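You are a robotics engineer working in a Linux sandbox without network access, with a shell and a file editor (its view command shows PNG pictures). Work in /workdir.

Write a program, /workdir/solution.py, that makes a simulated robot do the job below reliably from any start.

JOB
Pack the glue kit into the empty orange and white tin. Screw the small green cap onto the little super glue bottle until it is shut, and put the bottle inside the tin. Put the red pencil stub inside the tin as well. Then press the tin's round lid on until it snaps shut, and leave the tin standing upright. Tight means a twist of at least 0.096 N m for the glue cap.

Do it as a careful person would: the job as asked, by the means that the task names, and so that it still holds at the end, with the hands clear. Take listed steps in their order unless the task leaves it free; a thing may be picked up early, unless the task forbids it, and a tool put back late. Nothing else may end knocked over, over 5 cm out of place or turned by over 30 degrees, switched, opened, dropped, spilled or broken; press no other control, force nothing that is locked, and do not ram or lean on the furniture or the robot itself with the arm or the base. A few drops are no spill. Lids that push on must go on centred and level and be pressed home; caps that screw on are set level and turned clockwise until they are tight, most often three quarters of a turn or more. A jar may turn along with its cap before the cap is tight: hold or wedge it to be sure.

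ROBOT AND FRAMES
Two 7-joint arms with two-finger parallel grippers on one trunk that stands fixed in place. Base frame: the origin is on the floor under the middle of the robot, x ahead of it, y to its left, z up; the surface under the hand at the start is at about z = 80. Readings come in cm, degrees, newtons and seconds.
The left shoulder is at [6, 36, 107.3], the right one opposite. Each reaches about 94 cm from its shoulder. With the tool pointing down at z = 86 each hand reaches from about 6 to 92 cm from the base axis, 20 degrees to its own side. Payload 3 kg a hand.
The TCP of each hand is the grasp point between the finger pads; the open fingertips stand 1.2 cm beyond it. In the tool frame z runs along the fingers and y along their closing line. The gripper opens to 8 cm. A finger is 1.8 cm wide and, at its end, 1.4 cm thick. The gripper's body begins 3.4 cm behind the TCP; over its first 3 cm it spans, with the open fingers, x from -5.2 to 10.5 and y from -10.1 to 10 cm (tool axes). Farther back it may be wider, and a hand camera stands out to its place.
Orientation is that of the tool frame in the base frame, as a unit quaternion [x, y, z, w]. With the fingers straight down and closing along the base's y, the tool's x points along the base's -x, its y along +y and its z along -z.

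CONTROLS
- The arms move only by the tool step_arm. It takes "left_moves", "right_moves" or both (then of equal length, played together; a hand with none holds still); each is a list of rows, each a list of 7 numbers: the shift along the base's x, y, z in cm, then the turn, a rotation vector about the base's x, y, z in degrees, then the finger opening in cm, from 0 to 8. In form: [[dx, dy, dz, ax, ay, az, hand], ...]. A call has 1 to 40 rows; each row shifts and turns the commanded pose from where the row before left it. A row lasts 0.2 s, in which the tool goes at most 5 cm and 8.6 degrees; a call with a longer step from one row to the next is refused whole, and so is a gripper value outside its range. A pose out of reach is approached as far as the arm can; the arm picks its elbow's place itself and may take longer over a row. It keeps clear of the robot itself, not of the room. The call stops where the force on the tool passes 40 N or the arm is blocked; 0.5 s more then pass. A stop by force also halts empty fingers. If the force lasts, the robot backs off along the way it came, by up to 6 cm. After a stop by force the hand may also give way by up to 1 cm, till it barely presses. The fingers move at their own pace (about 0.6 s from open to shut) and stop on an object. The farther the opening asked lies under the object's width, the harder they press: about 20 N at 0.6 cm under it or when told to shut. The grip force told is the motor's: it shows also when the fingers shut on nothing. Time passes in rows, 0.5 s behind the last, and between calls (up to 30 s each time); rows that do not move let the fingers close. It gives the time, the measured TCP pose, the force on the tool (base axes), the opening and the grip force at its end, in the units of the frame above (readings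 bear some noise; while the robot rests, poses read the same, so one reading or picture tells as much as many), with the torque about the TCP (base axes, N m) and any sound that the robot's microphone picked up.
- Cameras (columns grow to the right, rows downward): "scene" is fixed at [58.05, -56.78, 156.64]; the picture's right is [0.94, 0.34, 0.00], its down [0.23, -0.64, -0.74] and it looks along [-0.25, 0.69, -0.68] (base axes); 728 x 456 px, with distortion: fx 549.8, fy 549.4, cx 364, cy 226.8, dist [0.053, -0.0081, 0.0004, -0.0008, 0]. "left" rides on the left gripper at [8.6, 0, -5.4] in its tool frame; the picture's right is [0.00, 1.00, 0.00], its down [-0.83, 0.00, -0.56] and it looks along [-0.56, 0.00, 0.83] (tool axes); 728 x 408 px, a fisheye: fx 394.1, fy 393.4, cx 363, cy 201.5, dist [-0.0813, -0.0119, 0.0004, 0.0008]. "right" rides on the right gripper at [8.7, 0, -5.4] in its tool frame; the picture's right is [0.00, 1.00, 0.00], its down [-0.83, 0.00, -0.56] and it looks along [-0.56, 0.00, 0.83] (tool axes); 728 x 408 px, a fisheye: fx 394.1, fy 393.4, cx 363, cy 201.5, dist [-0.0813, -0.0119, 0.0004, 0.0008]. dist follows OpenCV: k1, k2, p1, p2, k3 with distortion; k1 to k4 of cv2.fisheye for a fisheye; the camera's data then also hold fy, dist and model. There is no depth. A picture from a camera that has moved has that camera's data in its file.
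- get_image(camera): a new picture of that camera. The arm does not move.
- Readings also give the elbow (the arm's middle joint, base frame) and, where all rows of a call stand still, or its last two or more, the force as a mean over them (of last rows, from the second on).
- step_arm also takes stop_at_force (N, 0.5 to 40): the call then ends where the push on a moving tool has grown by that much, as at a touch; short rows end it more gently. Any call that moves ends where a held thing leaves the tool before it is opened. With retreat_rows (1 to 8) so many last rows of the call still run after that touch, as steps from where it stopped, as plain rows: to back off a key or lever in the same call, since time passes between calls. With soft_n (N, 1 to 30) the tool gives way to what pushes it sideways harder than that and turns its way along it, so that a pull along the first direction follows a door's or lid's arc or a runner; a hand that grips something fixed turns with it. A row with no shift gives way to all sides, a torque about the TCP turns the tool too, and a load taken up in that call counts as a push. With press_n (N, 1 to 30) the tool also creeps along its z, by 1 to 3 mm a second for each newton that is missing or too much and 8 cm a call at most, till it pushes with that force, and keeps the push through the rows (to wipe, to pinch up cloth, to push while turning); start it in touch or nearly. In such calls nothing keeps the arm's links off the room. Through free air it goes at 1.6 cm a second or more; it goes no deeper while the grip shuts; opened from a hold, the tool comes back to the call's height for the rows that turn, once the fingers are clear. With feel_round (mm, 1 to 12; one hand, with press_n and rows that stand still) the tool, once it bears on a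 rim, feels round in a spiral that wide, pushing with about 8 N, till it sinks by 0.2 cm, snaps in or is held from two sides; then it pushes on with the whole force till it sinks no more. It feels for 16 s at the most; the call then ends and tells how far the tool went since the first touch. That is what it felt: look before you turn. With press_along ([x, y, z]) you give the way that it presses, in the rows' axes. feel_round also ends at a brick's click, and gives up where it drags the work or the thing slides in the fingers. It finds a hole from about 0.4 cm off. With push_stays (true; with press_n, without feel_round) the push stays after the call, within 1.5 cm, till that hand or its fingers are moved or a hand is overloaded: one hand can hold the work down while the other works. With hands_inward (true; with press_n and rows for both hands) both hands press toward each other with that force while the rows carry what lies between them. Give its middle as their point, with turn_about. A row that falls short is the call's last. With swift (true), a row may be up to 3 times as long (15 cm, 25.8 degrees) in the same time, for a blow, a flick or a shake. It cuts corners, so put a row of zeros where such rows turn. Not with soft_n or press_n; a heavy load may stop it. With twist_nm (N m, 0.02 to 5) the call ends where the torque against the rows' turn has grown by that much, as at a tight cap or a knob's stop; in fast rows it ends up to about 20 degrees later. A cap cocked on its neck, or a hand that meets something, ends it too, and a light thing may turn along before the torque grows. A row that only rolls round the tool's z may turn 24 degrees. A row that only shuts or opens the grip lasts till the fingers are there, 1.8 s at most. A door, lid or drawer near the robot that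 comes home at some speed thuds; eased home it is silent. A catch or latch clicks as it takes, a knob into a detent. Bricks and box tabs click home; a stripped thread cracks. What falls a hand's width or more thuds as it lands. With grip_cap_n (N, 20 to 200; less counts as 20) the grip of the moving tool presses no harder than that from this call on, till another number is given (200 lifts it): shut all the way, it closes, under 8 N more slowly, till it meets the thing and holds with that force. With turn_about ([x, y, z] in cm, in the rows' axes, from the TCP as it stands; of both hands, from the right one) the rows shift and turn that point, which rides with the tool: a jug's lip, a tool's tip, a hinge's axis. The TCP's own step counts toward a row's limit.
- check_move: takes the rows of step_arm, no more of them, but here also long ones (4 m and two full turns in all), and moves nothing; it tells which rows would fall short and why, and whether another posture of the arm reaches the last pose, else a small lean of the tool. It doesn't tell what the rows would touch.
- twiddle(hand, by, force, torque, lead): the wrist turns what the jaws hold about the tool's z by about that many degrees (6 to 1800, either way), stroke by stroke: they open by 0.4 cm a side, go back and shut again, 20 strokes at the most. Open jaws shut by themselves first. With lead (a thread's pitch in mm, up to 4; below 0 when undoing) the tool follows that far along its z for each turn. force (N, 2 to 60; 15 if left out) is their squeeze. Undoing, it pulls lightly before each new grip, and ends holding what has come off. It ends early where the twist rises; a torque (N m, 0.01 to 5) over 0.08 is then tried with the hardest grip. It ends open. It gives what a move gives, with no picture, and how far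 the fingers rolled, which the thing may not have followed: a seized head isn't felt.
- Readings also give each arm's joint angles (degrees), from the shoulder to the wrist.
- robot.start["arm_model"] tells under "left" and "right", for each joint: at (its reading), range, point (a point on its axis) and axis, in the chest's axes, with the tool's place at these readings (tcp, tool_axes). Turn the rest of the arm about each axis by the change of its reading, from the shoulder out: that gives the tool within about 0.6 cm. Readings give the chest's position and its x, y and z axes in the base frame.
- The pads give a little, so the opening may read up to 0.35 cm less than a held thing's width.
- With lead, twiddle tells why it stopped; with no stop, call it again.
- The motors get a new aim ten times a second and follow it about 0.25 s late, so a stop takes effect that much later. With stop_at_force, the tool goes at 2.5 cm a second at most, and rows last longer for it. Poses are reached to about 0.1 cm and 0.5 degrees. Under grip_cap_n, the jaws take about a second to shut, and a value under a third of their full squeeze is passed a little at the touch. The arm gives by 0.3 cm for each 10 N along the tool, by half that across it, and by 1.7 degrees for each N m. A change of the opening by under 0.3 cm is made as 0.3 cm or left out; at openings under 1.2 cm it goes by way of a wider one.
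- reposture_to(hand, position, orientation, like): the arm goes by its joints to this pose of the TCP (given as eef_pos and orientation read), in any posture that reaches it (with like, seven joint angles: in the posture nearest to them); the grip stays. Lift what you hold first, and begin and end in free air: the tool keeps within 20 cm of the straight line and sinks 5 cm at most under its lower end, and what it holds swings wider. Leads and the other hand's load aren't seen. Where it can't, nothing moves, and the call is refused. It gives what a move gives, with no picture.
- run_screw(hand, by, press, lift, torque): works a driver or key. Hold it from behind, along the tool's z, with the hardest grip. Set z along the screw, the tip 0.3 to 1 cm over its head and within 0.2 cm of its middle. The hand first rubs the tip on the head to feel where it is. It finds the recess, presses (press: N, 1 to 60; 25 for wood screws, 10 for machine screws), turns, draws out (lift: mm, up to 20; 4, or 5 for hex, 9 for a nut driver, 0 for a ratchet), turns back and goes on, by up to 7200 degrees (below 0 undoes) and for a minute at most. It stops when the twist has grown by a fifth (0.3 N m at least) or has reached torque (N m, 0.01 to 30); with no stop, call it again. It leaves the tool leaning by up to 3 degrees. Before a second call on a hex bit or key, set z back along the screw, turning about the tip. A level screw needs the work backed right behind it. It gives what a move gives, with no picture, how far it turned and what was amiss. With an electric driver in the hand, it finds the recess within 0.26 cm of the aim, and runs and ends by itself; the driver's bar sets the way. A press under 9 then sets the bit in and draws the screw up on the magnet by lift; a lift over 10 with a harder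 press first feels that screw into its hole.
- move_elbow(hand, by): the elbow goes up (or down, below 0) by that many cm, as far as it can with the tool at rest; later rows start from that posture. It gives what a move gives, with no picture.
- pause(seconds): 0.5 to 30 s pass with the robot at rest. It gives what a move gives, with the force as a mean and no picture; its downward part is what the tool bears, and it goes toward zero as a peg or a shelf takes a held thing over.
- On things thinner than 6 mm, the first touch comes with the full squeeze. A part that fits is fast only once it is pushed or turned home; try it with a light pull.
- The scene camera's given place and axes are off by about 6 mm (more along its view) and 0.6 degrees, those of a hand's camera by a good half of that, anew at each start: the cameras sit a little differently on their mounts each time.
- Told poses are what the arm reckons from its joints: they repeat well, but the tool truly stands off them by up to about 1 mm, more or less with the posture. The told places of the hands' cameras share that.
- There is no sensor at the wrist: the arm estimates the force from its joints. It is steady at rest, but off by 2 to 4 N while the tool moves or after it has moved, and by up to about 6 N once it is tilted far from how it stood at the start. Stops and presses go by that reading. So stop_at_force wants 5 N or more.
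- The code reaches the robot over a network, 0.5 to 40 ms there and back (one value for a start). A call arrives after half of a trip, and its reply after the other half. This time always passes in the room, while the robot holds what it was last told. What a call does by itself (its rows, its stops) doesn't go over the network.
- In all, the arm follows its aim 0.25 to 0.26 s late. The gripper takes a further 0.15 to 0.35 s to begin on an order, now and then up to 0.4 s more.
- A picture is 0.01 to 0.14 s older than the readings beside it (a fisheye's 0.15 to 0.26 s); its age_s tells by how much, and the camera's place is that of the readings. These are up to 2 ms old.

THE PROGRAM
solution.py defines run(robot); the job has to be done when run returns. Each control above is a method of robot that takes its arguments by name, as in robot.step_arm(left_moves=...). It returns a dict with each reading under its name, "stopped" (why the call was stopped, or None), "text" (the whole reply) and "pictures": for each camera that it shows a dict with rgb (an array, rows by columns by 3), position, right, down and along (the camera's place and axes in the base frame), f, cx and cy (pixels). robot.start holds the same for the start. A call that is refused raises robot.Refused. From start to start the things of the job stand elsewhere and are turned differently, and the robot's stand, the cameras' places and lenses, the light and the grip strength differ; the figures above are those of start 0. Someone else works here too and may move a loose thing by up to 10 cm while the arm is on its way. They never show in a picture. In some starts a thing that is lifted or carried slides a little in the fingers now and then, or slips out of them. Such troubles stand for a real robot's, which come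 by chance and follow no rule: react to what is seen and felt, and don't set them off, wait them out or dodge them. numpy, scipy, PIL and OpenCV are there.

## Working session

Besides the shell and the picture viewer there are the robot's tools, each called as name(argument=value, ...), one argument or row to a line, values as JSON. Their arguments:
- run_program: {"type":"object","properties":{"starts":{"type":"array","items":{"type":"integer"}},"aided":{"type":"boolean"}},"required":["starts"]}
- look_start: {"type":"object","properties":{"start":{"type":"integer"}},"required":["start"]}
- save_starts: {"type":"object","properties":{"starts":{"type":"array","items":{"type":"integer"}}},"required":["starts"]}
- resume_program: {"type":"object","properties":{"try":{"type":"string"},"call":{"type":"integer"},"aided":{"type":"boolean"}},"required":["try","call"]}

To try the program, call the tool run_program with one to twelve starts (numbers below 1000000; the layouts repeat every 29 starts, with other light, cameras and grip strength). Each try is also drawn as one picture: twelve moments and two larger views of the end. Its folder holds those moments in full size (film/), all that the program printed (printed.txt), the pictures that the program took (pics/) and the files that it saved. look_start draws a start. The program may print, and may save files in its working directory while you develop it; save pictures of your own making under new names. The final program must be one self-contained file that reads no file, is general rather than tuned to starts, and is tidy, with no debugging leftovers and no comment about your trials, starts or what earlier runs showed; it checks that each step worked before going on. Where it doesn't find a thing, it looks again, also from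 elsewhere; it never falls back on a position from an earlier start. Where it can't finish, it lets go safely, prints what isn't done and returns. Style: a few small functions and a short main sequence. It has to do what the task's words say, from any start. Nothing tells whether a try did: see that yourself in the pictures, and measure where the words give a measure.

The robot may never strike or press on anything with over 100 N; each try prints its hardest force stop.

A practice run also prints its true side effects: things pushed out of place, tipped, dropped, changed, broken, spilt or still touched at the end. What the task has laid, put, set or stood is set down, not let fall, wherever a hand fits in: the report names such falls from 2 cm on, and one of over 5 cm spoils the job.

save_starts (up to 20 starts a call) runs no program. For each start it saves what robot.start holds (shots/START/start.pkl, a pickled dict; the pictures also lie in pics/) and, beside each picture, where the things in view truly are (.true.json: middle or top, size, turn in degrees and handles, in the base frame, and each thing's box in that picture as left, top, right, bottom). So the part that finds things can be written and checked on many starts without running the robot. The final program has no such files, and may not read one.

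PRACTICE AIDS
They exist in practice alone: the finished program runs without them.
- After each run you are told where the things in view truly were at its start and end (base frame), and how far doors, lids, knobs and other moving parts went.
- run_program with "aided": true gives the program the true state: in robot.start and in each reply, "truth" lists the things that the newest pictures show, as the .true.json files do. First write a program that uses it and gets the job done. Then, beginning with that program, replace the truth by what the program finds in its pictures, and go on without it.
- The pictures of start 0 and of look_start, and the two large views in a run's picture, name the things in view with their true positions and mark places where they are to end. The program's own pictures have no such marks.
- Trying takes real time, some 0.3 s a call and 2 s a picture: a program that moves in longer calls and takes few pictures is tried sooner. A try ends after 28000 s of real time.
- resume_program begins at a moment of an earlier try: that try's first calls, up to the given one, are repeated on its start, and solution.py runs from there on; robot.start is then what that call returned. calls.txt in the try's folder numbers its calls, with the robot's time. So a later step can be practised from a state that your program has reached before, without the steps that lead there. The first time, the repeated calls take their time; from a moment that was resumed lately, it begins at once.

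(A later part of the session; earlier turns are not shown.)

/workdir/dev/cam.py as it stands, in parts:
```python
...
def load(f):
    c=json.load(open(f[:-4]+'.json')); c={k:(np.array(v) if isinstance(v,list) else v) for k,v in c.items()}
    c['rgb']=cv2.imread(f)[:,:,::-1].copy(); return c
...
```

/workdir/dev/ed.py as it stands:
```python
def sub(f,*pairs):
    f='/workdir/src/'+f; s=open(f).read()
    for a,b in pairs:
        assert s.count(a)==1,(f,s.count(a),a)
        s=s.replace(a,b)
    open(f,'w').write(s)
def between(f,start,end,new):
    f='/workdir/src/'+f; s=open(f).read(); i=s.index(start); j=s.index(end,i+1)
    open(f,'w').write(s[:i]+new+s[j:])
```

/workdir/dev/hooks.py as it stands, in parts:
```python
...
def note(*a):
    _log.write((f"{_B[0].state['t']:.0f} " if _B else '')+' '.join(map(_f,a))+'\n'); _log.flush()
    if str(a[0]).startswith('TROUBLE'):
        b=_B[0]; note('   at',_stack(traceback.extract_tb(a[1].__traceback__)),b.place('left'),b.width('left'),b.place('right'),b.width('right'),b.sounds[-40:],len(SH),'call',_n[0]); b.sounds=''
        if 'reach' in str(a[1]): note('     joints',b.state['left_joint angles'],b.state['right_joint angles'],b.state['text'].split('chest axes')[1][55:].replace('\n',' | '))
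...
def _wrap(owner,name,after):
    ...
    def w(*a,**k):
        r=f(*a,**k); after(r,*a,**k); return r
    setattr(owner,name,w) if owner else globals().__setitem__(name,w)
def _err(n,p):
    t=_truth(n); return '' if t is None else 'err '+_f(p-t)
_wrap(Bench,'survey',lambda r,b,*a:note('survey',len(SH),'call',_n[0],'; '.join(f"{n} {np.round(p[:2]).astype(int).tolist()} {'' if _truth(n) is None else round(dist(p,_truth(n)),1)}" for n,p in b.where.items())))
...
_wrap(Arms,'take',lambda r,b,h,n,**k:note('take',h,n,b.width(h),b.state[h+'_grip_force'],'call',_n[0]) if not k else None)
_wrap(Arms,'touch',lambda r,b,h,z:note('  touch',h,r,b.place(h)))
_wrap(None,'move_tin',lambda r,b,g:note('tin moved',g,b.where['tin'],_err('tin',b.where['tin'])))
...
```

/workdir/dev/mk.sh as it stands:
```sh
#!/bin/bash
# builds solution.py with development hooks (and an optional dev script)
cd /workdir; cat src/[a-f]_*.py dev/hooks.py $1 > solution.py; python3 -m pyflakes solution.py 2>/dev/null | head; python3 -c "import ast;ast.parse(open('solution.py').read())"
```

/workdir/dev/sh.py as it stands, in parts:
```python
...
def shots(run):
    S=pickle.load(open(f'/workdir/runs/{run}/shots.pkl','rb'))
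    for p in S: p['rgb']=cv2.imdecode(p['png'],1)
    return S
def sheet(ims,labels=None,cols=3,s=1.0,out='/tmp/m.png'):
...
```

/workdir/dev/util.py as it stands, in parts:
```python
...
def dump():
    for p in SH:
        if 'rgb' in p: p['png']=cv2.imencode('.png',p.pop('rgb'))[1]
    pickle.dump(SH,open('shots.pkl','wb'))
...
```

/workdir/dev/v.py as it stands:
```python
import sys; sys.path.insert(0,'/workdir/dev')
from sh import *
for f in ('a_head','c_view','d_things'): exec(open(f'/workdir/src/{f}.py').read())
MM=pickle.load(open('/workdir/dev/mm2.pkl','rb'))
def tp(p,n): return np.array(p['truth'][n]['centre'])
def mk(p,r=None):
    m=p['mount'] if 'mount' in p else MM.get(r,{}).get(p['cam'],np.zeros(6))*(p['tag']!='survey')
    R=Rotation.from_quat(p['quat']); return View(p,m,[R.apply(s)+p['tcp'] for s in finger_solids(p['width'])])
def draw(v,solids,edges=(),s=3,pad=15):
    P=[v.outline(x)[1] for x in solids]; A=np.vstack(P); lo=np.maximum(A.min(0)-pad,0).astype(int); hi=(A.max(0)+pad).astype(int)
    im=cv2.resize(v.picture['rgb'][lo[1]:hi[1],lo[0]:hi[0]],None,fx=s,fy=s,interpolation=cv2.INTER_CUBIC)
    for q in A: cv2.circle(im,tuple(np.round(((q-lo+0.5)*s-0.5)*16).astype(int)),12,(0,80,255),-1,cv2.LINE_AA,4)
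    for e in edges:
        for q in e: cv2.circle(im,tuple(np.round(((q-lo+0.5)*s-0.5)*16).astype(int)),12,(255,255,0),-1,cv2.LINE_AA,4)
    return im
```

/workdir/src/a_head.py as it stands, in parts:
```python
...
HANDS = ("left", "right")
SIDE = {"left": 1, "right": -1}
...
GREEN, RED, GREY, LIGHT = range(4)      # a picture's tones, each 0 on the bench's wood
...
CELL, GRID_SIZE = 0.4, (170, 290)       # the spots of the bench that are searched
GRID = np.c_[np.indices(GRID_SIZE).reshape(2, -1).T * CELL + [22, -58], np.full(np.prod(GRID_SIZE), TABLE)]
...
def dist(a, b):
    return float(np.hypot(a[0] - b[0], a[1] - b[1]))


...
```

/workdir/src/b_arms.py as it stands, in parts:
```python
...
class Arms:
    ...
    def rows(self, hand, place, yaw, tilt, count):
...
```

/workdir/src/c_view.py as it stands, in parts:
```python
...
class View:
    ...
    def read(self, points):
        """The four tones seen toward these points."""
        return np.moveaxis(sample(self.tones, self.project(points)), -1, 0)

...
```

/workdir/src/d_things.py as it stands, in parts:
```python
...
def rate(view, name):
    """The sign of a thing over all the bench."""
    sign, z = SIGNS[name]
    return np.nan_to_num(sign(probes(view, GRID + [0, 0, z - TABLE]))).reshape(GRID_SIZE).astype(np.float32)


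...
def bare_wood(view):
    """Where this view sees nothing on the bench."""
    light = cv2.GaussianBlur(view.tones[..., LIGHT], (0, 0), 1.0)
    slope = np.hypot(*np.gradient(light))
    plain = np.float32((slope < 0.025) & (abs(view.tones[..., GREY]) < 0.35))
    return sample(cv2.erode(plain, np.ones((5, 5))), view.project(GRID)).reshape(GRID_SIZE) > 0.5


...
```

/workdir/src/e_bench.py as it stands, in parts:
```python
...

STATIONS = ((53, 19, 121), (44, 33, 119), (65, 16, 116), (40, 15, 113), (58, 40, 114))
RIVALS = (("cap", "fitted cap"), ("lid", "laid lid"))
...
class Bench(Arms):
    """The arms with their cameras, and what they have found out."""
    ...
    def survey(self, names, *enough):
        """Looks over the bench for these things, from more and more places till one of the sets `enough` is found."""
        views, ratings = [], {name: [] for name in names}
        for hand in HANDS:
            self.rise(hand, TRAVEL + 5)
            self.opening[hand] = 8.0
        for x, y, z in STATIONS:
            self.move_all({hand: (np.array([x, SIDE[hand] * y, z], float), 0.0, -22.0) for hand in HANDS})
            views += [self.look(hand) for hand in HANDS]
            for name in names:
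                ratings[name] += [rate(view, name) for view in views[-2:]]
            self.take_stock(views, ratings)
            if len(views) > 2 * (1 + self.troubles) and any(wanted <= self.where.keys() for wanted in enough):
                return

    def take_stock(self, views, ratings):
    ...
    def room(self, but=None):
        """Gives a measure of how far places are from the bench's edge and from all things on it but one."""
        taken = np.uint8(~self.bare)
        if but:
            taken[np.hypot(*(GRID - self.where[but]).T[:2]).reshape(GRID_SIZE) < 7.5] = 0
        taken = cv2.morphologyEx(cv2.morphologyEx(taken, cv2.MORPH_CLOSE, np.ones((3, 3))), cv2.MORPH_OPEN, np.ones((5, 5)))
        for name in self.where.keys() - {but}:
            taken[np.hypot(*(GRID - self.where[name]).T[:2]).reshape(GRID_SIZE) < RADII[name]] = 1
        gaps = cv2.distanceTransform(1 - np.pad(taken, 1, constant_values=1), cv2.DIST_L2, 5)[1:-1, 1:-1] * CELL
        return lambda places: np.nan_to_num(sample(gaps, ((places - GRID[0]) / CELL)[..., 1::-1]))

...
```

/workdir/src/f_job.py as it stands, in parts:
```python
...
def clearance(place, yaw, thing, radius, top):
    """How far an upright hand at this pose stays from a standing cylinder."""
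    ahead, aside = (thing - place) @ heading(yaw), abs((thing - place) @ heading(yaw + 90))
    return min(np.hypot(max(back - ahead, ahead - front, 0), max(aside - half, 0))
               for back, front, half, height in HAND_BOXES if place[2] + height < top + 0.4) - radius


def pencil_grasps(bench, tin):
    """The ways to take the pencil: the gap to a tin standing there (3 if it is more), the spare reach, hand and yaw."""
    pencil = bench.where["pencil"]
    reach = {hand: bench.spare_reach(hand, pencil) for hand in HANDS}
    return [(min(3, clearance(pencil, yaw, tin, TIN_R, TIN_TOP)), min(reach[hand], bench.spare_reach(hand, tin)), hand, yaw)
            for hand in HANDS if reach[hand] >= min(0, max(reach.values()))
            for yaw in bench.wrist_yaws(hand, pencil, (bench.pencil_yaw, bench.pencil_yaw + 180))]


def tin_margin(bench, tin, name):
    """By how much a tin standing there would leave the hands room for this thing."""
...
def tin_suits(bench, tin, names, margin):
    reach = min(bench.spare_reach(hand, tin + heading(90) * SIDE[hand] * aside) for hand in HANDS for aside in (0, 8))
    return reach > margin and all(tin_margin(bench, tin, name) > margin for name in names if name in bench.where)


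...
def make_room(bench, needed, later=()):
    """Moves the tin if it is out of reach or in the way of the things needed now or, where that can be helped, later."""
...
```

```bash
cd /workdir && grep -A1 -E "TypeError" runs/038_start41/log.txt | cut -c1-200 | head -3; python3 - <<'E'
import sys; sys.path.insert(0,'dev')
from ed import *
sub('f_job.py',('(3 if it is more)','(4 if it is more)'),('[(min(3, clearance(pencil','[(min(4, clearance(pencil'))
s=open('dev/hooks.py').read()
s=s.replace("        r=f(*a,**k); after(r,*a,**k); return r","        r=f(*a,**k)\n        try: after(r,*a,**k)\n        except Exception as e: note('hook failed',name,repr(e))\n        return r").replace("lambda r,b,h,z:note('  touch'","lambda r,b,h,z,**k:note('  touch'")
open('dev/hooks.py','w').write(s)
E
dev/mk.sh; cat > dev/plan.py <<'E'
# offline check of the tin's placing over the first surveys of earlier runs
import sys,glob; sys.path.insert(0,'/workdir/dev')
from v import *
for f in ('b_arms','e_bench','f_job'): exec(open(f'/workdir/src/{f}.py').read())
def offline(S,idx,names=("tin", "cap", "fitted cap", "bottle", "pencil", "lid")):
    b=Bench.__new__(Bench); b.shoulder={h:np.array([6,36.*SIDE[h]]) for h in HANDS}; b.pencil_yaw=0; b.handled=set(); b.capped=False
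    vs=[mk(S[i]) for i in idx]; b.take_stock(vs,{n:[rate(v,n) for v in vs] for n in names}); return b
def move_tin(b,goal): print('   move to',goal[:2].round(1),end=' '); b.where['tin']=goal
if __name__=='__main__':
  for r in sys.argv[1:]:
    S=shots(r); i=[k for k,p in enumerate(S) if p['tag']=='pack_glue/survey'][0]; b=offline(S,range(i,i+4))
    print(r,b.where['tin'][:2].round(),'pencil err',round(dist(b.where['pencil'],tp(S[i+3],'pencil')),1),end=' ')
    try: make_room(b,("cap","fitted cap","bottle"),("pencil","lid"))
    except Trouble as e: print(e,end=' ')
    print({n:round(float(tin_margin(b,b.where['tin'],n)),1) for n in ('cap','bottle','pencil','lid')},np.round(max(pencil_grasps(b,b.where['tin']))[1]),max(pencil_grasps(b,b.where['tin']))[2])
E
python3 dev/plan.py $(ls runs | grep 038_) 037_start{87,88,89,90,91,39}
```

```text
TypeError: <lambda>() got an unexpected keyword argument 'speed'
t: 159.4
038_start100 [40. -1.] pencil err 0.3    move to [47.2 12.8] {'cap': 5.1, 'bottle': 15.1, 'pencil': 2.6, 'lid': 2.6} 14.0 right
038_start101 [42.  3.] pencil err 0.4    move to [59.2  8. ] {'cap': 10.8, 'bottle': 12.6, 'pencil': 3.0, 'lid': 3.0} 17.0 left
038_start41 [49. -3.] pencil err 0.3    move to [58.  -0.4] {'cap': 8.8, 'bottle': 2.9, 'pencil': 3.0, 'lid': 2.6} 15.0 left
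038_start92 [59.  1.] pencil err 0.4 {'cap': 12.6, 'bottle': 5.0, 'pencil': 3.0, 'lid': 2.0} 9.0 left
038_start93 [38.  2.] pencil err 0.5 {'cap': 10.3, 'bottle': 9.1, 'pencil': 0.3, 'lid': 4.3} 15.0 left
038_start94 [ 39. -14.] pencil err 0.5 {'cap': 24.0, 'bottle': 19.0, 'pencil': 3.0, 'lid': -6.0} 4.0 left
038_start95 [62.  5.] pencil err 0.4    move to [37.6 -1.6] {'cap': 19.6, 'bottle': 2.4, 'pencil': 3.0, 'lid': 2.2} 12.0 right
038_start96 [51.  2.] pencil err 0.6    move to [48.4  9.2] {'cap': 3.6, 'bottle': 2.2, 'pencil': 3.0, 'lid': 4.6} 21.0 left
038_start98 [54. 14.] pencil err 0.5    move to [58.  10.4] {'cap': 3.0, 'bottle': 6.4, 'pencil': 2.6, 'lid': 6.7} 13.0 left
038_start99 [48. -2.] pencil err 0.3    move to [58.  -0.4] {'cap': 8.8, 'bottle': 3.4, 'pencil': 3.0, 'lid': 2.6} 15.0 left
037_start87 [39. -2.] pencil err 0.7    move to [59.2  8. ] {'cap': 10.3, 'bottle': 18.7, 'pencil': 2.1, 'lid': 2.9} 17.0 left
037_start88 [57. 12.] pencil err 0.6 {'cap': 0.8, 'bottle': 0.4, 'pencil': 3.0, 'lid': 8.5} 21.0 left
037_start89 [54.  8.] pencil err 0.4    move to [56.8  4.4] {'cap': 3.1, 'bottle': 15.0, 'pencil': 2.2, 'lid': 4.2} 18.0 leftTraceback (most recent call last):
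  File "/workdir/dev/plan.py", line 12, in <module>
    print(r,b.where['tin'][:2].round(),'pencil err',round(dist(b.where['pencil'],tp(S[i+3],'pencil')),1),end=' ')
            ~~~~~~~^^^^^^^
  File "<string>", line 13, in __missing__
v.Trouble: the tin is not seen on the bench
```

```bash
cd /workdir && cat > /tmp/a.py <<'E'
import sys; sys.path.insert(0,'/workdir/dev')
from plan import *
S=shots('038_start94'); i=[k for k,p in enumerate(S) if p['tag']=='pack_glue/survey'][0]; b=offline(S,range(i,i+4))
print({k:v[:2].round(1) for k,v in b.where.items()},b.pencil_yaw)
g=b.room(but='tin')(GRID).reshape(GRID_SIZE); print(b.room(but='tin')(b.where['tin'][None]))
ok=np.zeros(GRID_SIZE); G=GRID.reshape(*GRID_SIZE,3)
for a in range(0,170,3):
    for c in range(60,240,3): ok[a:a+3,c:c+3]=tin_suits(b,G[a,c],("cap","bottle","pencil","lid"),2.0)
sheet([S[i+k]['rgb'][:340,74:654] for k in (1,3)]+[cv2.resize(x,None,fx=2,fy=2,interpolation=0) for x in (b.bare[::-1,::-1]*255.,np.dstack([(g>0)*255,(g>7)*255,ok*255])[::-1,::-1].astype(float))],None,2,1)
E
python3 /tmp/a.py
```

```text
{'tin': array([ 38.8, -13.6]), 'cap': array([52. , 20.4]), 'bottle': array([59.6, 15.2]), 'pencil': array([ 37.6, -31.1]), 'lid': array([ 48., -28.])} 113.83754707245224
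[7.430079]
```

View /tmp/m.png

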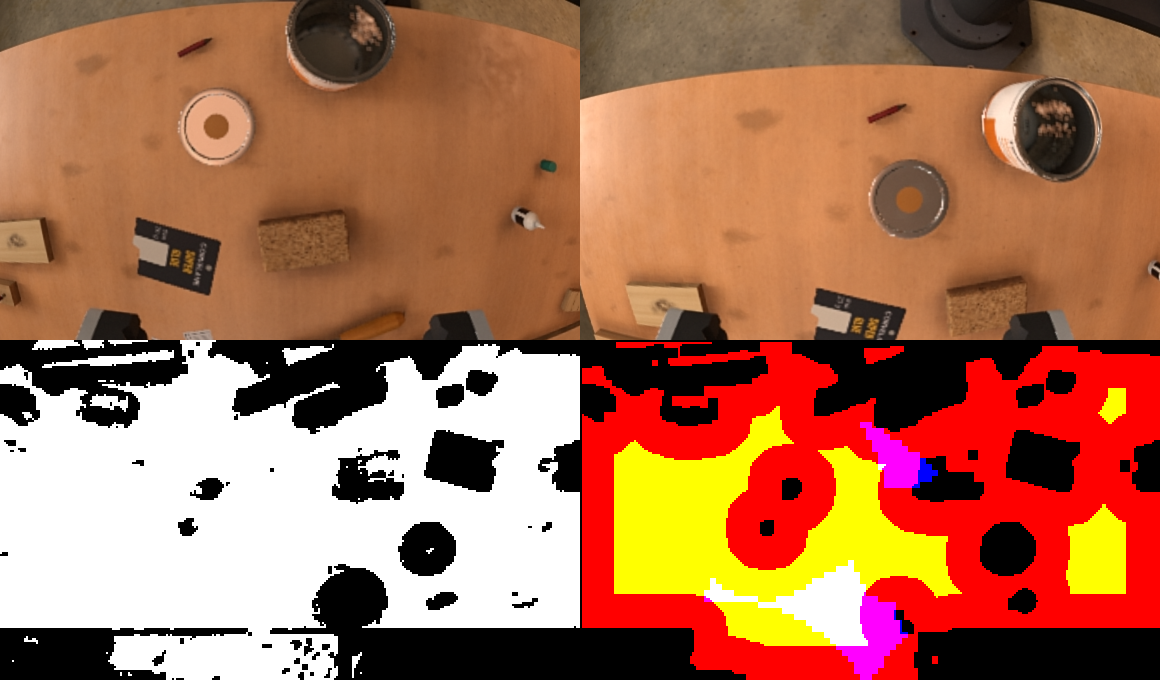

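```bash
cd /workdir && cat > /tmp/a.py <<'E'
import sys; sys.path.insert(0,'/workdir/dev')
from plan import *
import pickle
D={}
for r in sorted(os.path.basename(d) for d in glob.glob('runs/03[578]_*')) if (os:=__import__('os')) else 0:
    S=shots(r); idx=[k for k,p in enumerate(S) if p['tag']=='pack_glue/survey'][:4]; vs=[mk(S[k]) for k in idx]
    T=np.array([v.read(GRID).reshape(4,*GRID_SIZE) for v in vs]); B=np.array([bare_wood(v) for v in vs])
    cap=[p['truth']['cap'] for p in S if p['truth']['cap']][0]['centre']; D[r]=(T.astype(np.float16),B,cap)
pickle.dump(D,open('/tmp/D.pkl','wb'))
E
python3 /tmp/a.py; cat > /tmp/b.py <<'E'
import sys,warnings; sys.path.insert(0,'/workdir/dev'); warnings.simplefilter('ignore')
from v import *
D=pickle.load(open('/tmp/D.pkl','rb')); X=GRID[:,0].reshape(GRID_SIZE); Y=GRID[:,1].reshape(GRID_SIZE); ims=[];lab=[]
for r,(T,B,cap) in D.items():
    edge=cap[0]-20; g=np.nanmin(abs(T[:,GREY].astype(float)),0); b=B.any(0)
    fl=(X<edge-1)&~np.isnan(g); tb=(X>edge+1)&(X<70)&(abs(Y)<45)&b
    print(r[4:],edge,'floor bare %.2f'%b[fl].mean(),np.percentile(g[fl],[1,5,25]).round(2),'table',np.percentile(g[tb],[90,99,99.9]).round(2),end=' | ' if len(ims)%2==0 else '\n')
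    ims.append(np.dstack([b*255,np.nan_to_num(g<.15)*255,np.nan_to_num(g<.22)*255])[::-1,::-1].astype(float));lab.append(r[4:])
sheet(ims,lab,5,1)
E
python3 /tmp/b.py
```

```text
start12 32.0 floor bare 0.19 [0.1  0.19 0.3 ] table [0.07 0.13 0.32] | start13 27.0 floor bare 0.04 [0.19 0.27 0.39] table [0.06 0.1  0.32]
start14 32.0 floor bare 0.45 [0.15 0.22 0.31] table [0.06 0.1  0.32] | start29 32.0 floor bare 0.29 [0.1  0.17 0.3 ] table [0.07 0.13 0.3 ]
start3 37.0 floor bare 0.30 [0.12 0.21 0.29] table [0.11 0.18 0.23] | start43 32.0 floor bare 0.03 [0.16 0.27 0.38] table [0.06 0.1  0.18]
start6 32.0 floor bare 0.21 [0.14 0.21 0.31] table [0.08 0.14 0.3 ] | start7 32.0 floor bare 0.47 [0.02 0.08 0.14] table [0.08 0.15 0.31]
start100 27.0 floor bare 0.36 [0.07 0.17 0.24] table [0.06 0.09 0.29] | start34 32.0 floor bare 0.50 [0.11 0.2  0.26] table [0.06 0.11 0.21]
start38 32.0 floor bare 0.23 [0.13 0.23 0.31] table [0.08 0.14 0.2 ] | start39 32.0 floor bare 0.52 [0.02 0.09 0.16] table [0.08 0.14 0.32]
start40 32.0 floor bare 0.06 [0.19 0.26 0.36] table [0.07 0.13 0.23] | start41 32.0 floor bare 0.43 [0.09 0.18 0.25] table [0.09 0.16 0.3 ]
start87 32.0 floor bare 0.01 [0.22 0.31 0.43] table [0.06 0.1  0.12] | start88 32.0 floor bare 0.48 [0.1  0.18 0.24] table [0.09 0.18 0.27]
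start89 37.0 floor bare 0.23 [0.16 0.25 0.32] table [0.08 0.17 0.3 ] | start90 37.0 floor bare 0.71 [0.03 0.1  0.19] table [0.12 0.28 0.31]
start91 32.0 floor bare 0.22 [0.19 0.24 0.32] table [0.07 0.14 0.33] | start95 37.0 floor bare 0.76 [0.01 0.06 0.15] table [0.1  0.16 0.24]
start100 27.0 floor bare 0.33 [0.06 0.18 0.24] table [0.06 0.1  0.31] | start101 32.0 floor bare 0.30 [0.13 0.22 0.31] table [0.07 0.13 0.26]
start41 32.0 floor bare 0.44 [0.09 0.19 0.25] table [0.09 0.16 0.28] | start92 32.0 floor bare 0.48 [0.02 0.07 0.12] table [0.09 0.16 0.21]
start93 32.0 floor bare 0.04 [0.22 0.27 0.35] table [0.05 0.09 0.29] | start94 32.0 floor bare 0.34 [0.09 0.15 0.2 ] table [0.07 0.11 0.14]
start95 37.0 floor bare 0.75 [0.02 0.06 0.15] table [0.1  0.16 0.23] | start96 32.0 floor bare 0.33 [0.06 0.14 0.25] table [0.09 0.2  0.28]
start98 32.0 floor bare 0.04 [0.15 0.24 0.35] table [0.08 0.14 0.25] | start99 32.0 floor bare 0.25 [0.18 0.23 0.31] table [0.06 0.11 0.32]
```

View /tmp/m.png

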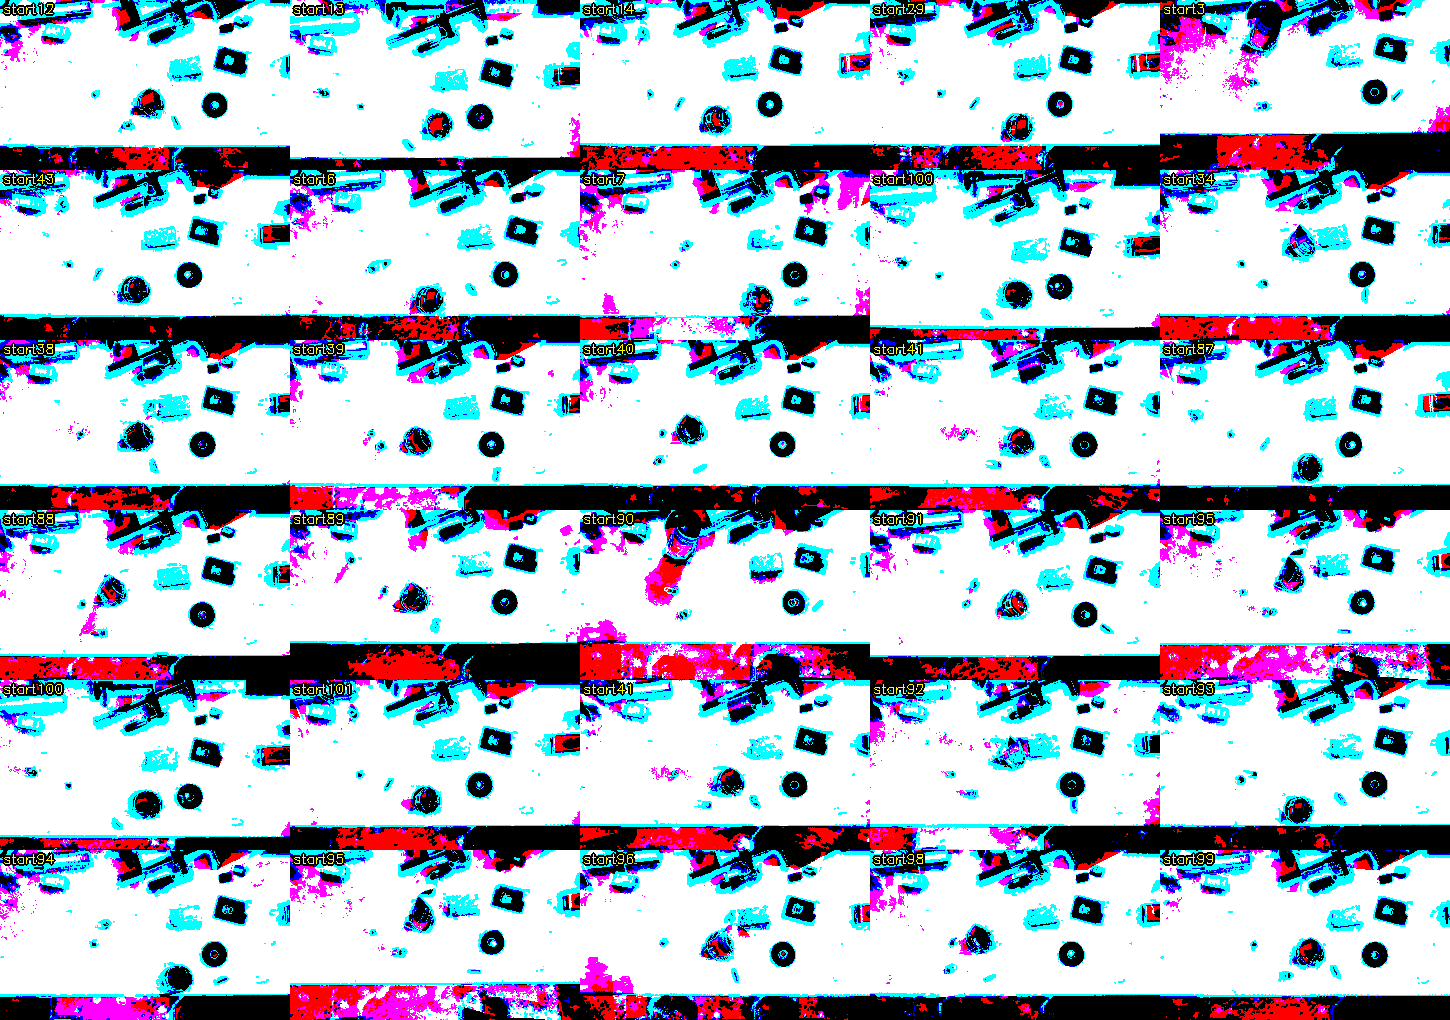

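```bash
cd /workdir && cat > /tmp/b.py <<'E'
import sys,warnings; sys.path.insert(0,'/workdir/dev'); warnings.simplefilter('ignore')
from v import *
D=pickle.load(open('/tmp/D.pkl','rb')); X=GRID[:,0].reshape(GRID_SIZE)[:,0]
for r,(T,B,cap) in D.items():
    edge=cap[0]-20; rows=B.any(0).mean(1); k=np.flatnonzero(rows[:60]<0.62).max()
    print(r[9:],round(X[k]-edge,1),rows[(abs(X-edge)<1.5)].min().round(2),rows[(X>edge+1.5)&(X<46)].min().round(2),end=' | ')
E
python3 /tmp/b.py
```

```text
12 -0.4 0.09 0.8 | 13 -0.2 0.0 0.82 | 14 0.0 0.04 0.82 | 29 0.0 0.03 0.87 | 3 -0.2 0.0 0.96 | 43 -0.4 0.01 0.82 | 6 0.0 0.04 0.85 | 7 -0.4 0.07 0.84 | 100 0.2 0.01 0.79 | 34 0.0 0.0 0.88 | 38 0.0 0.0 0.81 | 39 0.0 0.0 0.82 | 40 0.0 0.03 0.92 | 41 0.0 0.0 0.79 | 87 0.0 0.0 0.87 | 88 0.0 0.0 0.91 | 89 -0.2 0.0 0.96 | 90 -0.2 0.11 0.99 | 91 -0.4 0.03 0.91 | 95 -0.6 0.0 0.94 | 100 0.6 0.0 0.79 | 101 -0.4 0.02 0.82 | 41 0.0 0.0 0.8 | 92 0.0 0.0 0.87 | 93 0.0 0.0 0.85 | 94 0.0 0.03 0.79 | 95 -0.6 0.0 0.93 | 96 0.0 0.03 0.87 | 98 0.0 0.03 0.92 | 99 -0.4 0.0 0.8 | 
```

```bash
cd /workdir && python3 - <<'E'
import sys; sys.path.insert(0,'dev')
from ed import *
sub('e_bench.py',('''        for name in self.where.keys() - {but}:
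''','''        front_edge = np.flatnonzero(self.bare[:GRID_SIZE[0] // 3].mean(1) < 0.4).max(initial=0)
        taken[:front_edge + 1] = 1
        for name in self.where.keys() - {but}:
'''))
s=open('dev/plan.py').read().replace("[0]; b=offline(S,range(i,i+4))","; b=offline(S,[k for k in i if k<i[0]+10 and k-i[0]==i.index(k)]); i=i[0]"); open('dev/plan.py','w').write(s)
E
dev/mk.sh; python3 dev/plan.py 038_start{94,95,96,98,100,101} 037_start{87,90,91,39,38} 035_start{14,7,3}
```

```text
038_start94 [ 39. -14.] pencil err 0.5 {'cap': 24.0, 'bottle': 19.0, 'pencil': 3.0, 'lid': -6.0} 4.0 left
038_start95 [62.  5.] pencil err 0.4    move to [55.6 -4. ] {'cap': 15.9, 'bottle': 2.4, 'pencil': 3.0, 'lid': -6.3} 14.0 left
038_start96 [51.  2.] pencil err 0.6    move to [48.4  9.2] {'cap': 3.6, 'bottle': 2.2, 'pencil': 3.0, 'lid': 4.6} 21.0 left
038_start98 [54. 14.] pencil err 0.5    move to [58.  10.4] {'cap': 3.0, 'bottle': 6.4, 'pencil': 2.6, 'lid': 6.7} 13.0 left
038_start100 [40. -1.] pencil err 0.3    move to [47.2 12.8] {'cap': 5.1, 'bottle': 15.1, 'pencil': 2.6, 'lid': 2.6} 14.0 right
038_start101 [42.  3.] pencil err 0.4    move to [59.2  8. ] {'cap': 10.8, 'bottle': 12.6, 'pencil': 3.0, 'lid': 3.0} 17.0 left
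037_start87 [39. -2.] pencil err 0.7    move to [59.2  8. ] {'cap': 10.3, 'bottle': 18.7, 'pencil': 2.1, 'lid': 2.9} 17.0 left
037_start90 [74. 17.] pencil err 0.6    move to [67.6  8. ] {'cap': 3.7, 'bottle': 5.0, 'pencil': 3.0, 'lid': 12.0} 2.0 right
037_start91 [52.  0.] pencil err 0.4 {'cap': 7.1, 'bottle': 1.4, 'pencil': 3.0, 'lid': 0.2} 7.0 right
037_start39 [49.  6.] pencil err 0.8    move to [56.8  5.6] {'cap': 8.1, 'bottle': 2.0, 'pencil': 3.0, 'lid': 2.3} 10.0 left
037_start38 [51.  2.] pencil err 0.7 there is no free place for the tin {'cap': 10.7, 'bottle': -3.9, 'pencil': 1.4, 'lid': -3.4} 22.0 left
035_start14 [42.  3.] pencil err 0.9    move to [59.2  8. ] {'cap': 10.3, 'bottle': 12.5, 'pencil': 2.5, 'lid': 2.9} 17.0 left
035_start7 [ 38. -14.] pencil err 0.5    move to [40.   0.8] {'cap': 9.6, 'bottle': 7.3, 'pencil': 3.0, 'lid': 2.2} 4.0 left
035_start3 [74. 17.] pencil err 0.5    move to [67.6  8. ] {'cap': 3.3, 'bottle': 5.4, 'pencil': 3.0, 'lid': 12.3} 2.0 right
```

```bash
cd /workdir && python3 - <<'E'
import sys; sys.path.insert(0,'dev')
from ed import *
sub('e_bench.py',('(65, 16, 116), (40, 15, 113)','(40, 15, 113), (65, 16, 116)'),('2 * (1 + self.troubles)','2 * (2 + self.troubles)'))
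E
dev/mk.sh
```

```text
(no output)
```

run_program(
  starts=[41,95,100,93,94,96,101,119],
  aided=true,
)

```text
start 41: the program ran to its end; ended at 667 s after 450 calls; force stops 0; side effects: none; picture: runs/039_start41/film.png
truly, at the start (base frame, cm): super glue bottle middle [39.8, 7.1, 83.9], turned 53.0 degrees; wood varnish tin middle [48.6, -2.2, 85.8], turned -84.0 degrees; pencil stub middle [41.0, -12.8, 80.4], turned -153.0 degrees; glue cap middle [52.0, 20.0, 81.4], turned -90.0 degrees; sanding block middle [62.5, -17.0, 81.5], turned -82.0 degrees; lid middle [48.0, -28.0, 80.2], turned -90.0 degrees; torn glue card middle [65.6, -34.7, 80.0], turned -15.0 degrees
truly, at the end (base frame, cm): wood varnish tin middle [58.6, -0.3, 85.8], turned -84.0 degrees; maple test piece middle [64.0, -63.5, 80.9], turned -86.0 degrees; torn glue card middle [65.6, -34.7, 80.0], turned -15.0 degrees
truly, parts that move: bar clamp screw handle turns from -432 (shut) to 4032 (open) degrees: 0 at the start, 0 to 0 on the way, 0 at the end; bar clamp pad slides from -3 (shut) to 28 (open) mm: 0 at the start, 0 to 0 on the way, 0 at the end; bar clamp clutch lever turns from 0 (shut) to 14 (open) degrees: -0 at the start, -0 to -0 on the way, -0 at the end; bar clamp jaw slides from 30 (shut) to 325 (open) mm: 122.5 at the start, 122.5 to 122.5 on the way, 122.5 at the end; caliper slider slides from 0 (shut) to 150 (open) mm: 0 at the start, 0 to 0 on the way, 0 at the end; caliper zero button slides from 0 (shut) to 1 (open) mm: -0 at the start, -0 to -0 on the way, -0 at the end; caliper power button slides from 0 (shut) to 1 (open) mm: -0 at the start, -0 to -0 on the way, -0 at the end
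Stopped because a place is out of reach. Not done: the tin is not shut

start 95: the program ran to its end; ended at 759 s after 534 calls; force stops 0; side effects: none; picture: runs/039_start95/film.png
truly, at the start (base frame, cm): super glue bottle middle [49.1, 14.0, 83.9], turned -130.0 degrees; wood varnish tin middle [62.8, 5.5, 85.8], turned 1.0 degrees; pencil stub middle [41.5, -15.8, 80.4], turned 85.0 degrees; glue cap middle [57.0, 25.0, 81.4], turned -90.0 degrees; lid middle [53.0, -23.0, 80.2], turned -90.0 degrees; sanding block middle [67.5, -12.0, 81.5], turned -82.0 degrees; torn glue card middle [70.6, -29.7, 80.0], turned -15.0 degrees
truly, at the end (base frame, cm): wood varnish tin middle [57.8, 6.7, 85.8], turned 4.0 degrees
truly, parts that move: bar clamp screw handle turns from -432 (shut) to 4032 (open) degrees: 0 at the start, 0 to 0 on the way, 0 at the end; bar clamp jaw slides from 30 (shut) to 325 (open) mm: 122.5 at the start, 122.5 to 122.5 on the way, 122.5 at the end; bar clamp clutch lever turns from 0 (shut) to 14 (open) degrees: -0 at the start, -0 to -0 on the way, -0 at the end; bar clamp pad slides from -3 (shut) to 28 (open) mm: 0 at the start, 0 to 0 on the way, 0 at the end; caliper slider slides from 0 (shut) to 150 (open) mm: 0 at the start, 0 to 0 on the way, 0 at the end; caliper power button slides from 0 (shut) to 1 (open) mm: -0 at the start, -0 to -0 on the way, -0 at the end; caliper zero button slides from 0 (shut) to 1 (open) mm: -0 at the start, -0 to -0 on the way, -0 at the end

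start 100: the program ran to its end; ended at 424 s after 310 calls; force stops 0; side effects: none; picture: runs/039_start100/film.png
truly, at the start (base frame, cm): super glue bottle middle [52.3, 44.3, 83.9], turned 132.0 degrees; wood varnish tin middle [39.8, -1.3, 85.8], turned -70.0 degrees; pencil stub middle [32.1, 10.6, 80.4], turned 43.0 degrees; sanding block middle [57.5, -7.0, 81.5], turned -82.0 degrees; bar clamp screw handle middle [71.4, 2.1, 81.3], turned to 0.0 degrees (shut -432.0, open 4032.0); bar clamp pad middle [75.6, -8.6, 81.3], slid to 0.0 (shut -0.3, open 2.8); bar clamp clutch lever middle [78.1, -2.9, 81.3], turned to -0.0 degrees (shut 0.0, open 14.0); bar clamp jaw middle [79.6, -4.1, 81.3], slid to 12.25 (shut 3.0, open 32.5); bar clamp middle [76.9, -0.8, 81.3], turned -68.0 degrees; torn glue card middle [60.6, -24.7, 80.0], turned -15.0 degrees; lid middle [43.0, -18.0, 80.2], turned -90.0 degrees; card shim middle [73.5, -22.5, 80.0], turned -78.0 degrees; glue cap middle [47.0, 30.0, 81.4], turned -90.0 degrees; digital caliper middle [85.4, 8.1, 80.4], turned -89.0 degrees
truly, at the end (base frame, cm): wood varnish tin middle [47.1, 12.7, 85.8], turned -68.0 degrees; maple test piece middle [59.0, -53.5, 80.9], turned -86.0 degrees; lid middle [47.1, 12.7, 91.9], turned -90.0 degrees; 10 mm straight bit middle [69.0, -59.6, 83.1], turned -90.0 degrees; 13 mm straight bit middle [69.0, -63.2, 83.2], turned -50.0 degrees
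truly, parts that move: bar clamp screw handle turns from -432 (shut) to 4032 (open) degrees: 0 at the start, 0 to 0 on the way, 0 at the end; bar clamp pad slides from -3 (shut) to 28 (open) mm: 0 at the start, 0 to 0 on the way, 0 at the end; bar clamp clutch lever turns from 0 (shut) to 14 (open) degrees: -0 at the start, -0 to -0 on the way, -0 at the end; bar clamp jaw slides from 30 (shut) to 325 (open) mm: 122.5 at the start, 122.5 to 122.5 on the way, 122.5 at the end; caliper slider slides from 0 (shut) to 150 (open) mm: 0 at the start, 0 to 0 on the way, 0 at the end; caliper power button slides from 0 (shut) to 1 (open) mm: -0 at the start, -0 to -0 on the way, -0 at the end; caliper zero button slides from 0 (shut) to 1 (open) mm: -0 at the start, -0 to -0 on the way, -0 at the end

start 93: the program ran to its end; ended at 461 s after 326 calls; force stops 0; side effects: none; picture: runs/039_start93/film.png
truly, at the start (base frame, cm): super glue bottle middle [49.8, 25.3, 83.9], turned -142.0 degrees; wood varnish tin middle [37.9, 2.4, 85.8], turned 129.0 degrees; pencil stub middle [42.0, -15.0, 80.4], turned -144.0 degrees; sanding block middle [62.5, -17.0, 81.5], turned -82.0 degrees; bar clamp screw handle middle [76.4, -7.9, 81.3], turned to 0.0 degrees (shut -432.0, open 4032.0); bar clamp pad middle [80.6, -18.6, 81.3], slid to 0.0 (shut -0.3, open 2.8); bar clamp clutch lever middle [83.1, -12.9, 81.3], turned to -0.0 degrees (shut 0.0, open 14.0); glue cap middle [52.0, 20.0, 81.4], turned -90.0 degrees; bar clamp jaw middle [84.6, -14.1, 81.3], slid to 12.25 (shut 3.0, open 32.5); bar clamp middle [81.9, -10.8, 81.3], turned -69.0 degrees; torn glue card middle [65.6, -34.7, 80.0], turned -15.0 degrees; card shim middle [78.5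, -32.5, 80.0], turned -78.0 degrees; lid middle [48.0, -28.0, 80.2], turned -90.0 degrees; digital caliper middle [90.4, -1.9, 80.4], turned -89.0 degrees
truly, at the end (base frame, cm): wood varnish tin middle [37.8, 2.6, 85.8], turned 129.0 degrees; maple test piece middle [64.0, -63.5, 80.9], turned -86.0 degrees; torn glue card middle [65.6, -34.7, 80.0], turned -15.0 degrees
truly, parts that move: bar clamp screw handle turns from -432 (shut) to 4032 (open) degrees: 0 at the start, 0 to 0 on the way, 0 at the end; bar clamp pad slides from -3 (shut) to 28 (open) mm: 0 at the start, 0 to 0 on the way, 0 at the end; bar clamp clutch lever turns from 0 (shut) to 14 (open) degrees: -0 at the start, -0 to -0 on the way, -0 at the end; bar clamp jaw slides from 30 (shut) to 325 (open) mm: 122.5 at the start, 122.5 to 122.5 on the way, 122.5 at the end; caliper slider slides from 0 (shut) to 150 (open) mm: 0 at the start, 0 to 0 on the way, 0 at the end

start 94: the program ran to its end; ended at 436 s after 321 calls; force stops 0; side effects: none; picture: runs/039_start94/film.png
truly, at the start (base frame, cm): super glue bottle middle [59.7, 15.3, 83.9], turned 153.0 degrees; wood varnish tin middle [38.4, -13.7, 85.8], turned 63.0 degrees; pencil stub middle [37.4, -30.7, 80.4], turned 114.0 degrees; lid middle [48.0, -28.0, 80.2], turned -90.0 degrees; sanding block middle [62.5, -17.0, 81.5], turned -82.0 degrees; glue cap middle [52.0, 20.0, 81.4], turned -90.0 degrees; torn glue card middle [65.6, -34.7, 80.0], turned -15.0 degrees
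truly, at the end (base frame, cm): super glue bottle middle [39.7, 0.1, 84.3], turned -145.0 degrees; wood varnish tin middle [38.9, 0.8, 85.8], turned 63.0 degrees; maple test piece middle [64.0, -63.5, 80.9], turned -86.0 degrees; torn glue card middle [65.6, -34.7, 80.0], turned -15.0 degrees
truly, parts that move: bar clamp screw handle turns from -432 (shut) to 4032 (open) degrees: 0 at the start, 0 to 0 on the way, 0 at the end; bar clamp pad slides from -3 (shut) to 28 (open) mm: 0 at the start, 0 to 0 on the way, 0 at the end; bar clamp clutch lever turns from 0 (shut) to 14 (open) degrees: -0 at the start, -0 to -0 on the way, -0 at the end; bar clamp jaw slides from 30 (shut) to 325 (open) mm: 122.5 at the start, 122.5 to 122.5 on the way, 122.5 at the end; caliper slider slides from 0 (shut) to 150 (open) mm: 0 at the start, 0 to 0 on the way, 0 at the end; caliper power button slides from 0 (shut) to 1 (open) mm: -0 at the start, -0 to -0 on the way, -0 at the end; caliper zero button slides from 0 (shut) to 1 (open) mm: -0 at the start, -0 to -0 on the way, -0 at the end

start 96: the program ran to its end; ended at 431 s after 313 calls; force stops 0; side effects: none; picture: runs/039_start96/film.png
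truly, at the start (base frame, cm): super glue bottle middle [62.9, -2.5, 83.9], turned -160.0 degrees; wood varnish tin middle [50.9, 2.3, 85.8], turned 91.0 degrees; pencil stub middle [39.7, -4.1, 80.4], turned 18.0 degrees; torn glue card middle [65.6, -29.7, 80.0], turned -15.0 degrees; glue cap middle [52.0, 25.0, 81.4], turned -90.0 degrees; lid middle [48.0, -23.0, 80.2], turned -90.0 degrees; sanding block middle [62.5, -12.0, 81.5], turned -82.0 degrees; card shim middle [78.5, -27.5, 80.0], turned -78.0 degrees; card shim middle [81.0, -33.5, 80.0], turned -110.0 degrees; bar clamp pad middle [80.6, -13.6, 81.3], slid to 0.0 (shut -0.3, open 2.8); maple test piece middle [64.0, -58.5, 80.9], turned -86.0 degrees
truly, at the end (base frame, cm): wood varnish tin middle [47.4, 8.2, 85.8], turned 92.0 degrees; maple test piece middle [64.0, -58.5, 80.9], turned -86.0 degrees
truly, parts that move: bar clamp pad slides from -3 (shut) to 28 (open) mm: 0 at the start, 0 to 0 on the way, 0 at the end; bar clamp screw handle turns from -432 (shut) to 4032 (open) degrees: 0 at the start, 0 to 0 on the way, 0 at the end; bar clamp clutch lever turns from 0 (shut) to 14 (open) degrees: -0 at the start, -0 to -0 on the way, -0 at the end; bar clamp jaw slides from 30 (shut) to 325 (open) mm: 122.5 at the start, 122.5 to 122.5 on the way, 122.5 at the end; caliper slider slides from 0 (shut) to 150 (open) mm: 0 at the start, 0 to 0 on the way, 0 at the end

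start 101: the program ran to its end; ended at 427 s after 303 calls; force stops 0; side effects: none; picture: runs/039_start101/film.png
truly, at the start (base frame, cm): super glue bottle middle [76.2, 32.3, 83.9], turned 170.0 degrees; wood varnish tin middle [41.9, 3.4, 85.8], turned 162.0 degrees; pencil stub middle [48.1, 18.5, 80.4], turned 148.0 degrees; glue cap middle [52.0, 30.0, 81.4], turned -90.0 degrees; sanding block middle [62.5, -7.0, 81.5], turned -82.0 degrees
truly, at the end (base frame, cm): wood varnish tin middle [59.4, 8.2, 85.8], turned 165.0 degrees; maple test piece middle [64.0, -53.5, 80.9], turned -86.0 degrees
truly, parts that move: bar clamp screw handle turns from -432 (shut) to 4032 (open) degrees: 0 at the start, 0 to 0 on the way, 0 at the end; bar clamp pad slides from -3 (shut) to 28 (open) mm: 0 at the start, 0 to 0 on the way, 0 at the end; bar clamp clutch lever turns from 0 (shut) to 14 (open) degrees: -0 at the start, -0 to -0 on the way, -0 at the end; bar clamp jaw slides from 30 (shut) to 325 (open) mm: 122.5 at the start, 122.5 to 122.5 on the way, 122.5 at the end; caliper zero button slides from 0 (shut) to 1 (open) mm: -0 at the start, -0 to -0 on the way, -0 at the end; caliper power button slides from 0 (shut) to 1 (open) mm: -0 at the start, -0 to -0 on the way, -0 at the end; caliper slider slides from 0 (shut) to 150 (open) mm: 0 at the start, 0 to 0 on the way, 0 at the end

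start 119: the program ran to its end; ended at 787 s after 525 calls; force stops 0; side effects: none; picture: runs/039_start119/film.png
truly, at the start (base frame, cm): super glue bottle middle [47.6, 16.4, 83.9], turned -133.0 degrees; wood varnish tin middle [74.8, 17.0, 85.8], turned 0.0 degrees; pencil stub middle [51.8, -37.2, 80.4], turned -43.0 degrees; glue cap middle [57.0, 20.0, 81.4], turned -90.0 degrees; sanding block middle [67.5, -17.0, 81.5], turned -82.0 degrees; torn glue card middle [70.6, -34.7, 80.0], turned -15.0 degrees; lid middle [53.0, -28.0, 80.2], turned -90.0 degrees; bar clamp pad middle [85.6, -18.6, 81.3], slid to 0.0 (shut -0.3, open 2.8)
truly, at the end (base frame, cm): wood varnish tin middle [69.2, 6.9, 85.8], turned 2.0 degrees
truly, parts that move: bar clamp pad slides from -3 (shut) to 28 (open) mm: 0 at the start, 0 to 0 on the way, 0 at the end; bar clamp screw handle turns from -432 (shut) to 4032 (open) degrees: 0 at the start, 0 to 0 on the way, 0 at the end; bar clamp clutch lever turns from 0 (shut) to 14 (open) degrees: -0 at the start, -0 to -0 on the way, -0 at the end; bar clamp jaw slides from 30 (shut) to 325 (open) mm: 122.5 at the start, 122.5 to 122.5 on the way, 122.5 at the end; caliper slider slides from 0 (shut) to 150 (open) mm: 0 at the start, 0 to 0 on the way, 0 at the end; caliper power button slides from 0 (shut) to 1 (open) mm: -0 at the start, -0 to -0 on the way, -0 at the end; caliper zero button slides from 0 (shut) to 1 (open) mm: -0 at the start, -0 to -0 on the way, -0 at the end
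Stopped because a place is out of reach. Not done: the tin is not shut
```

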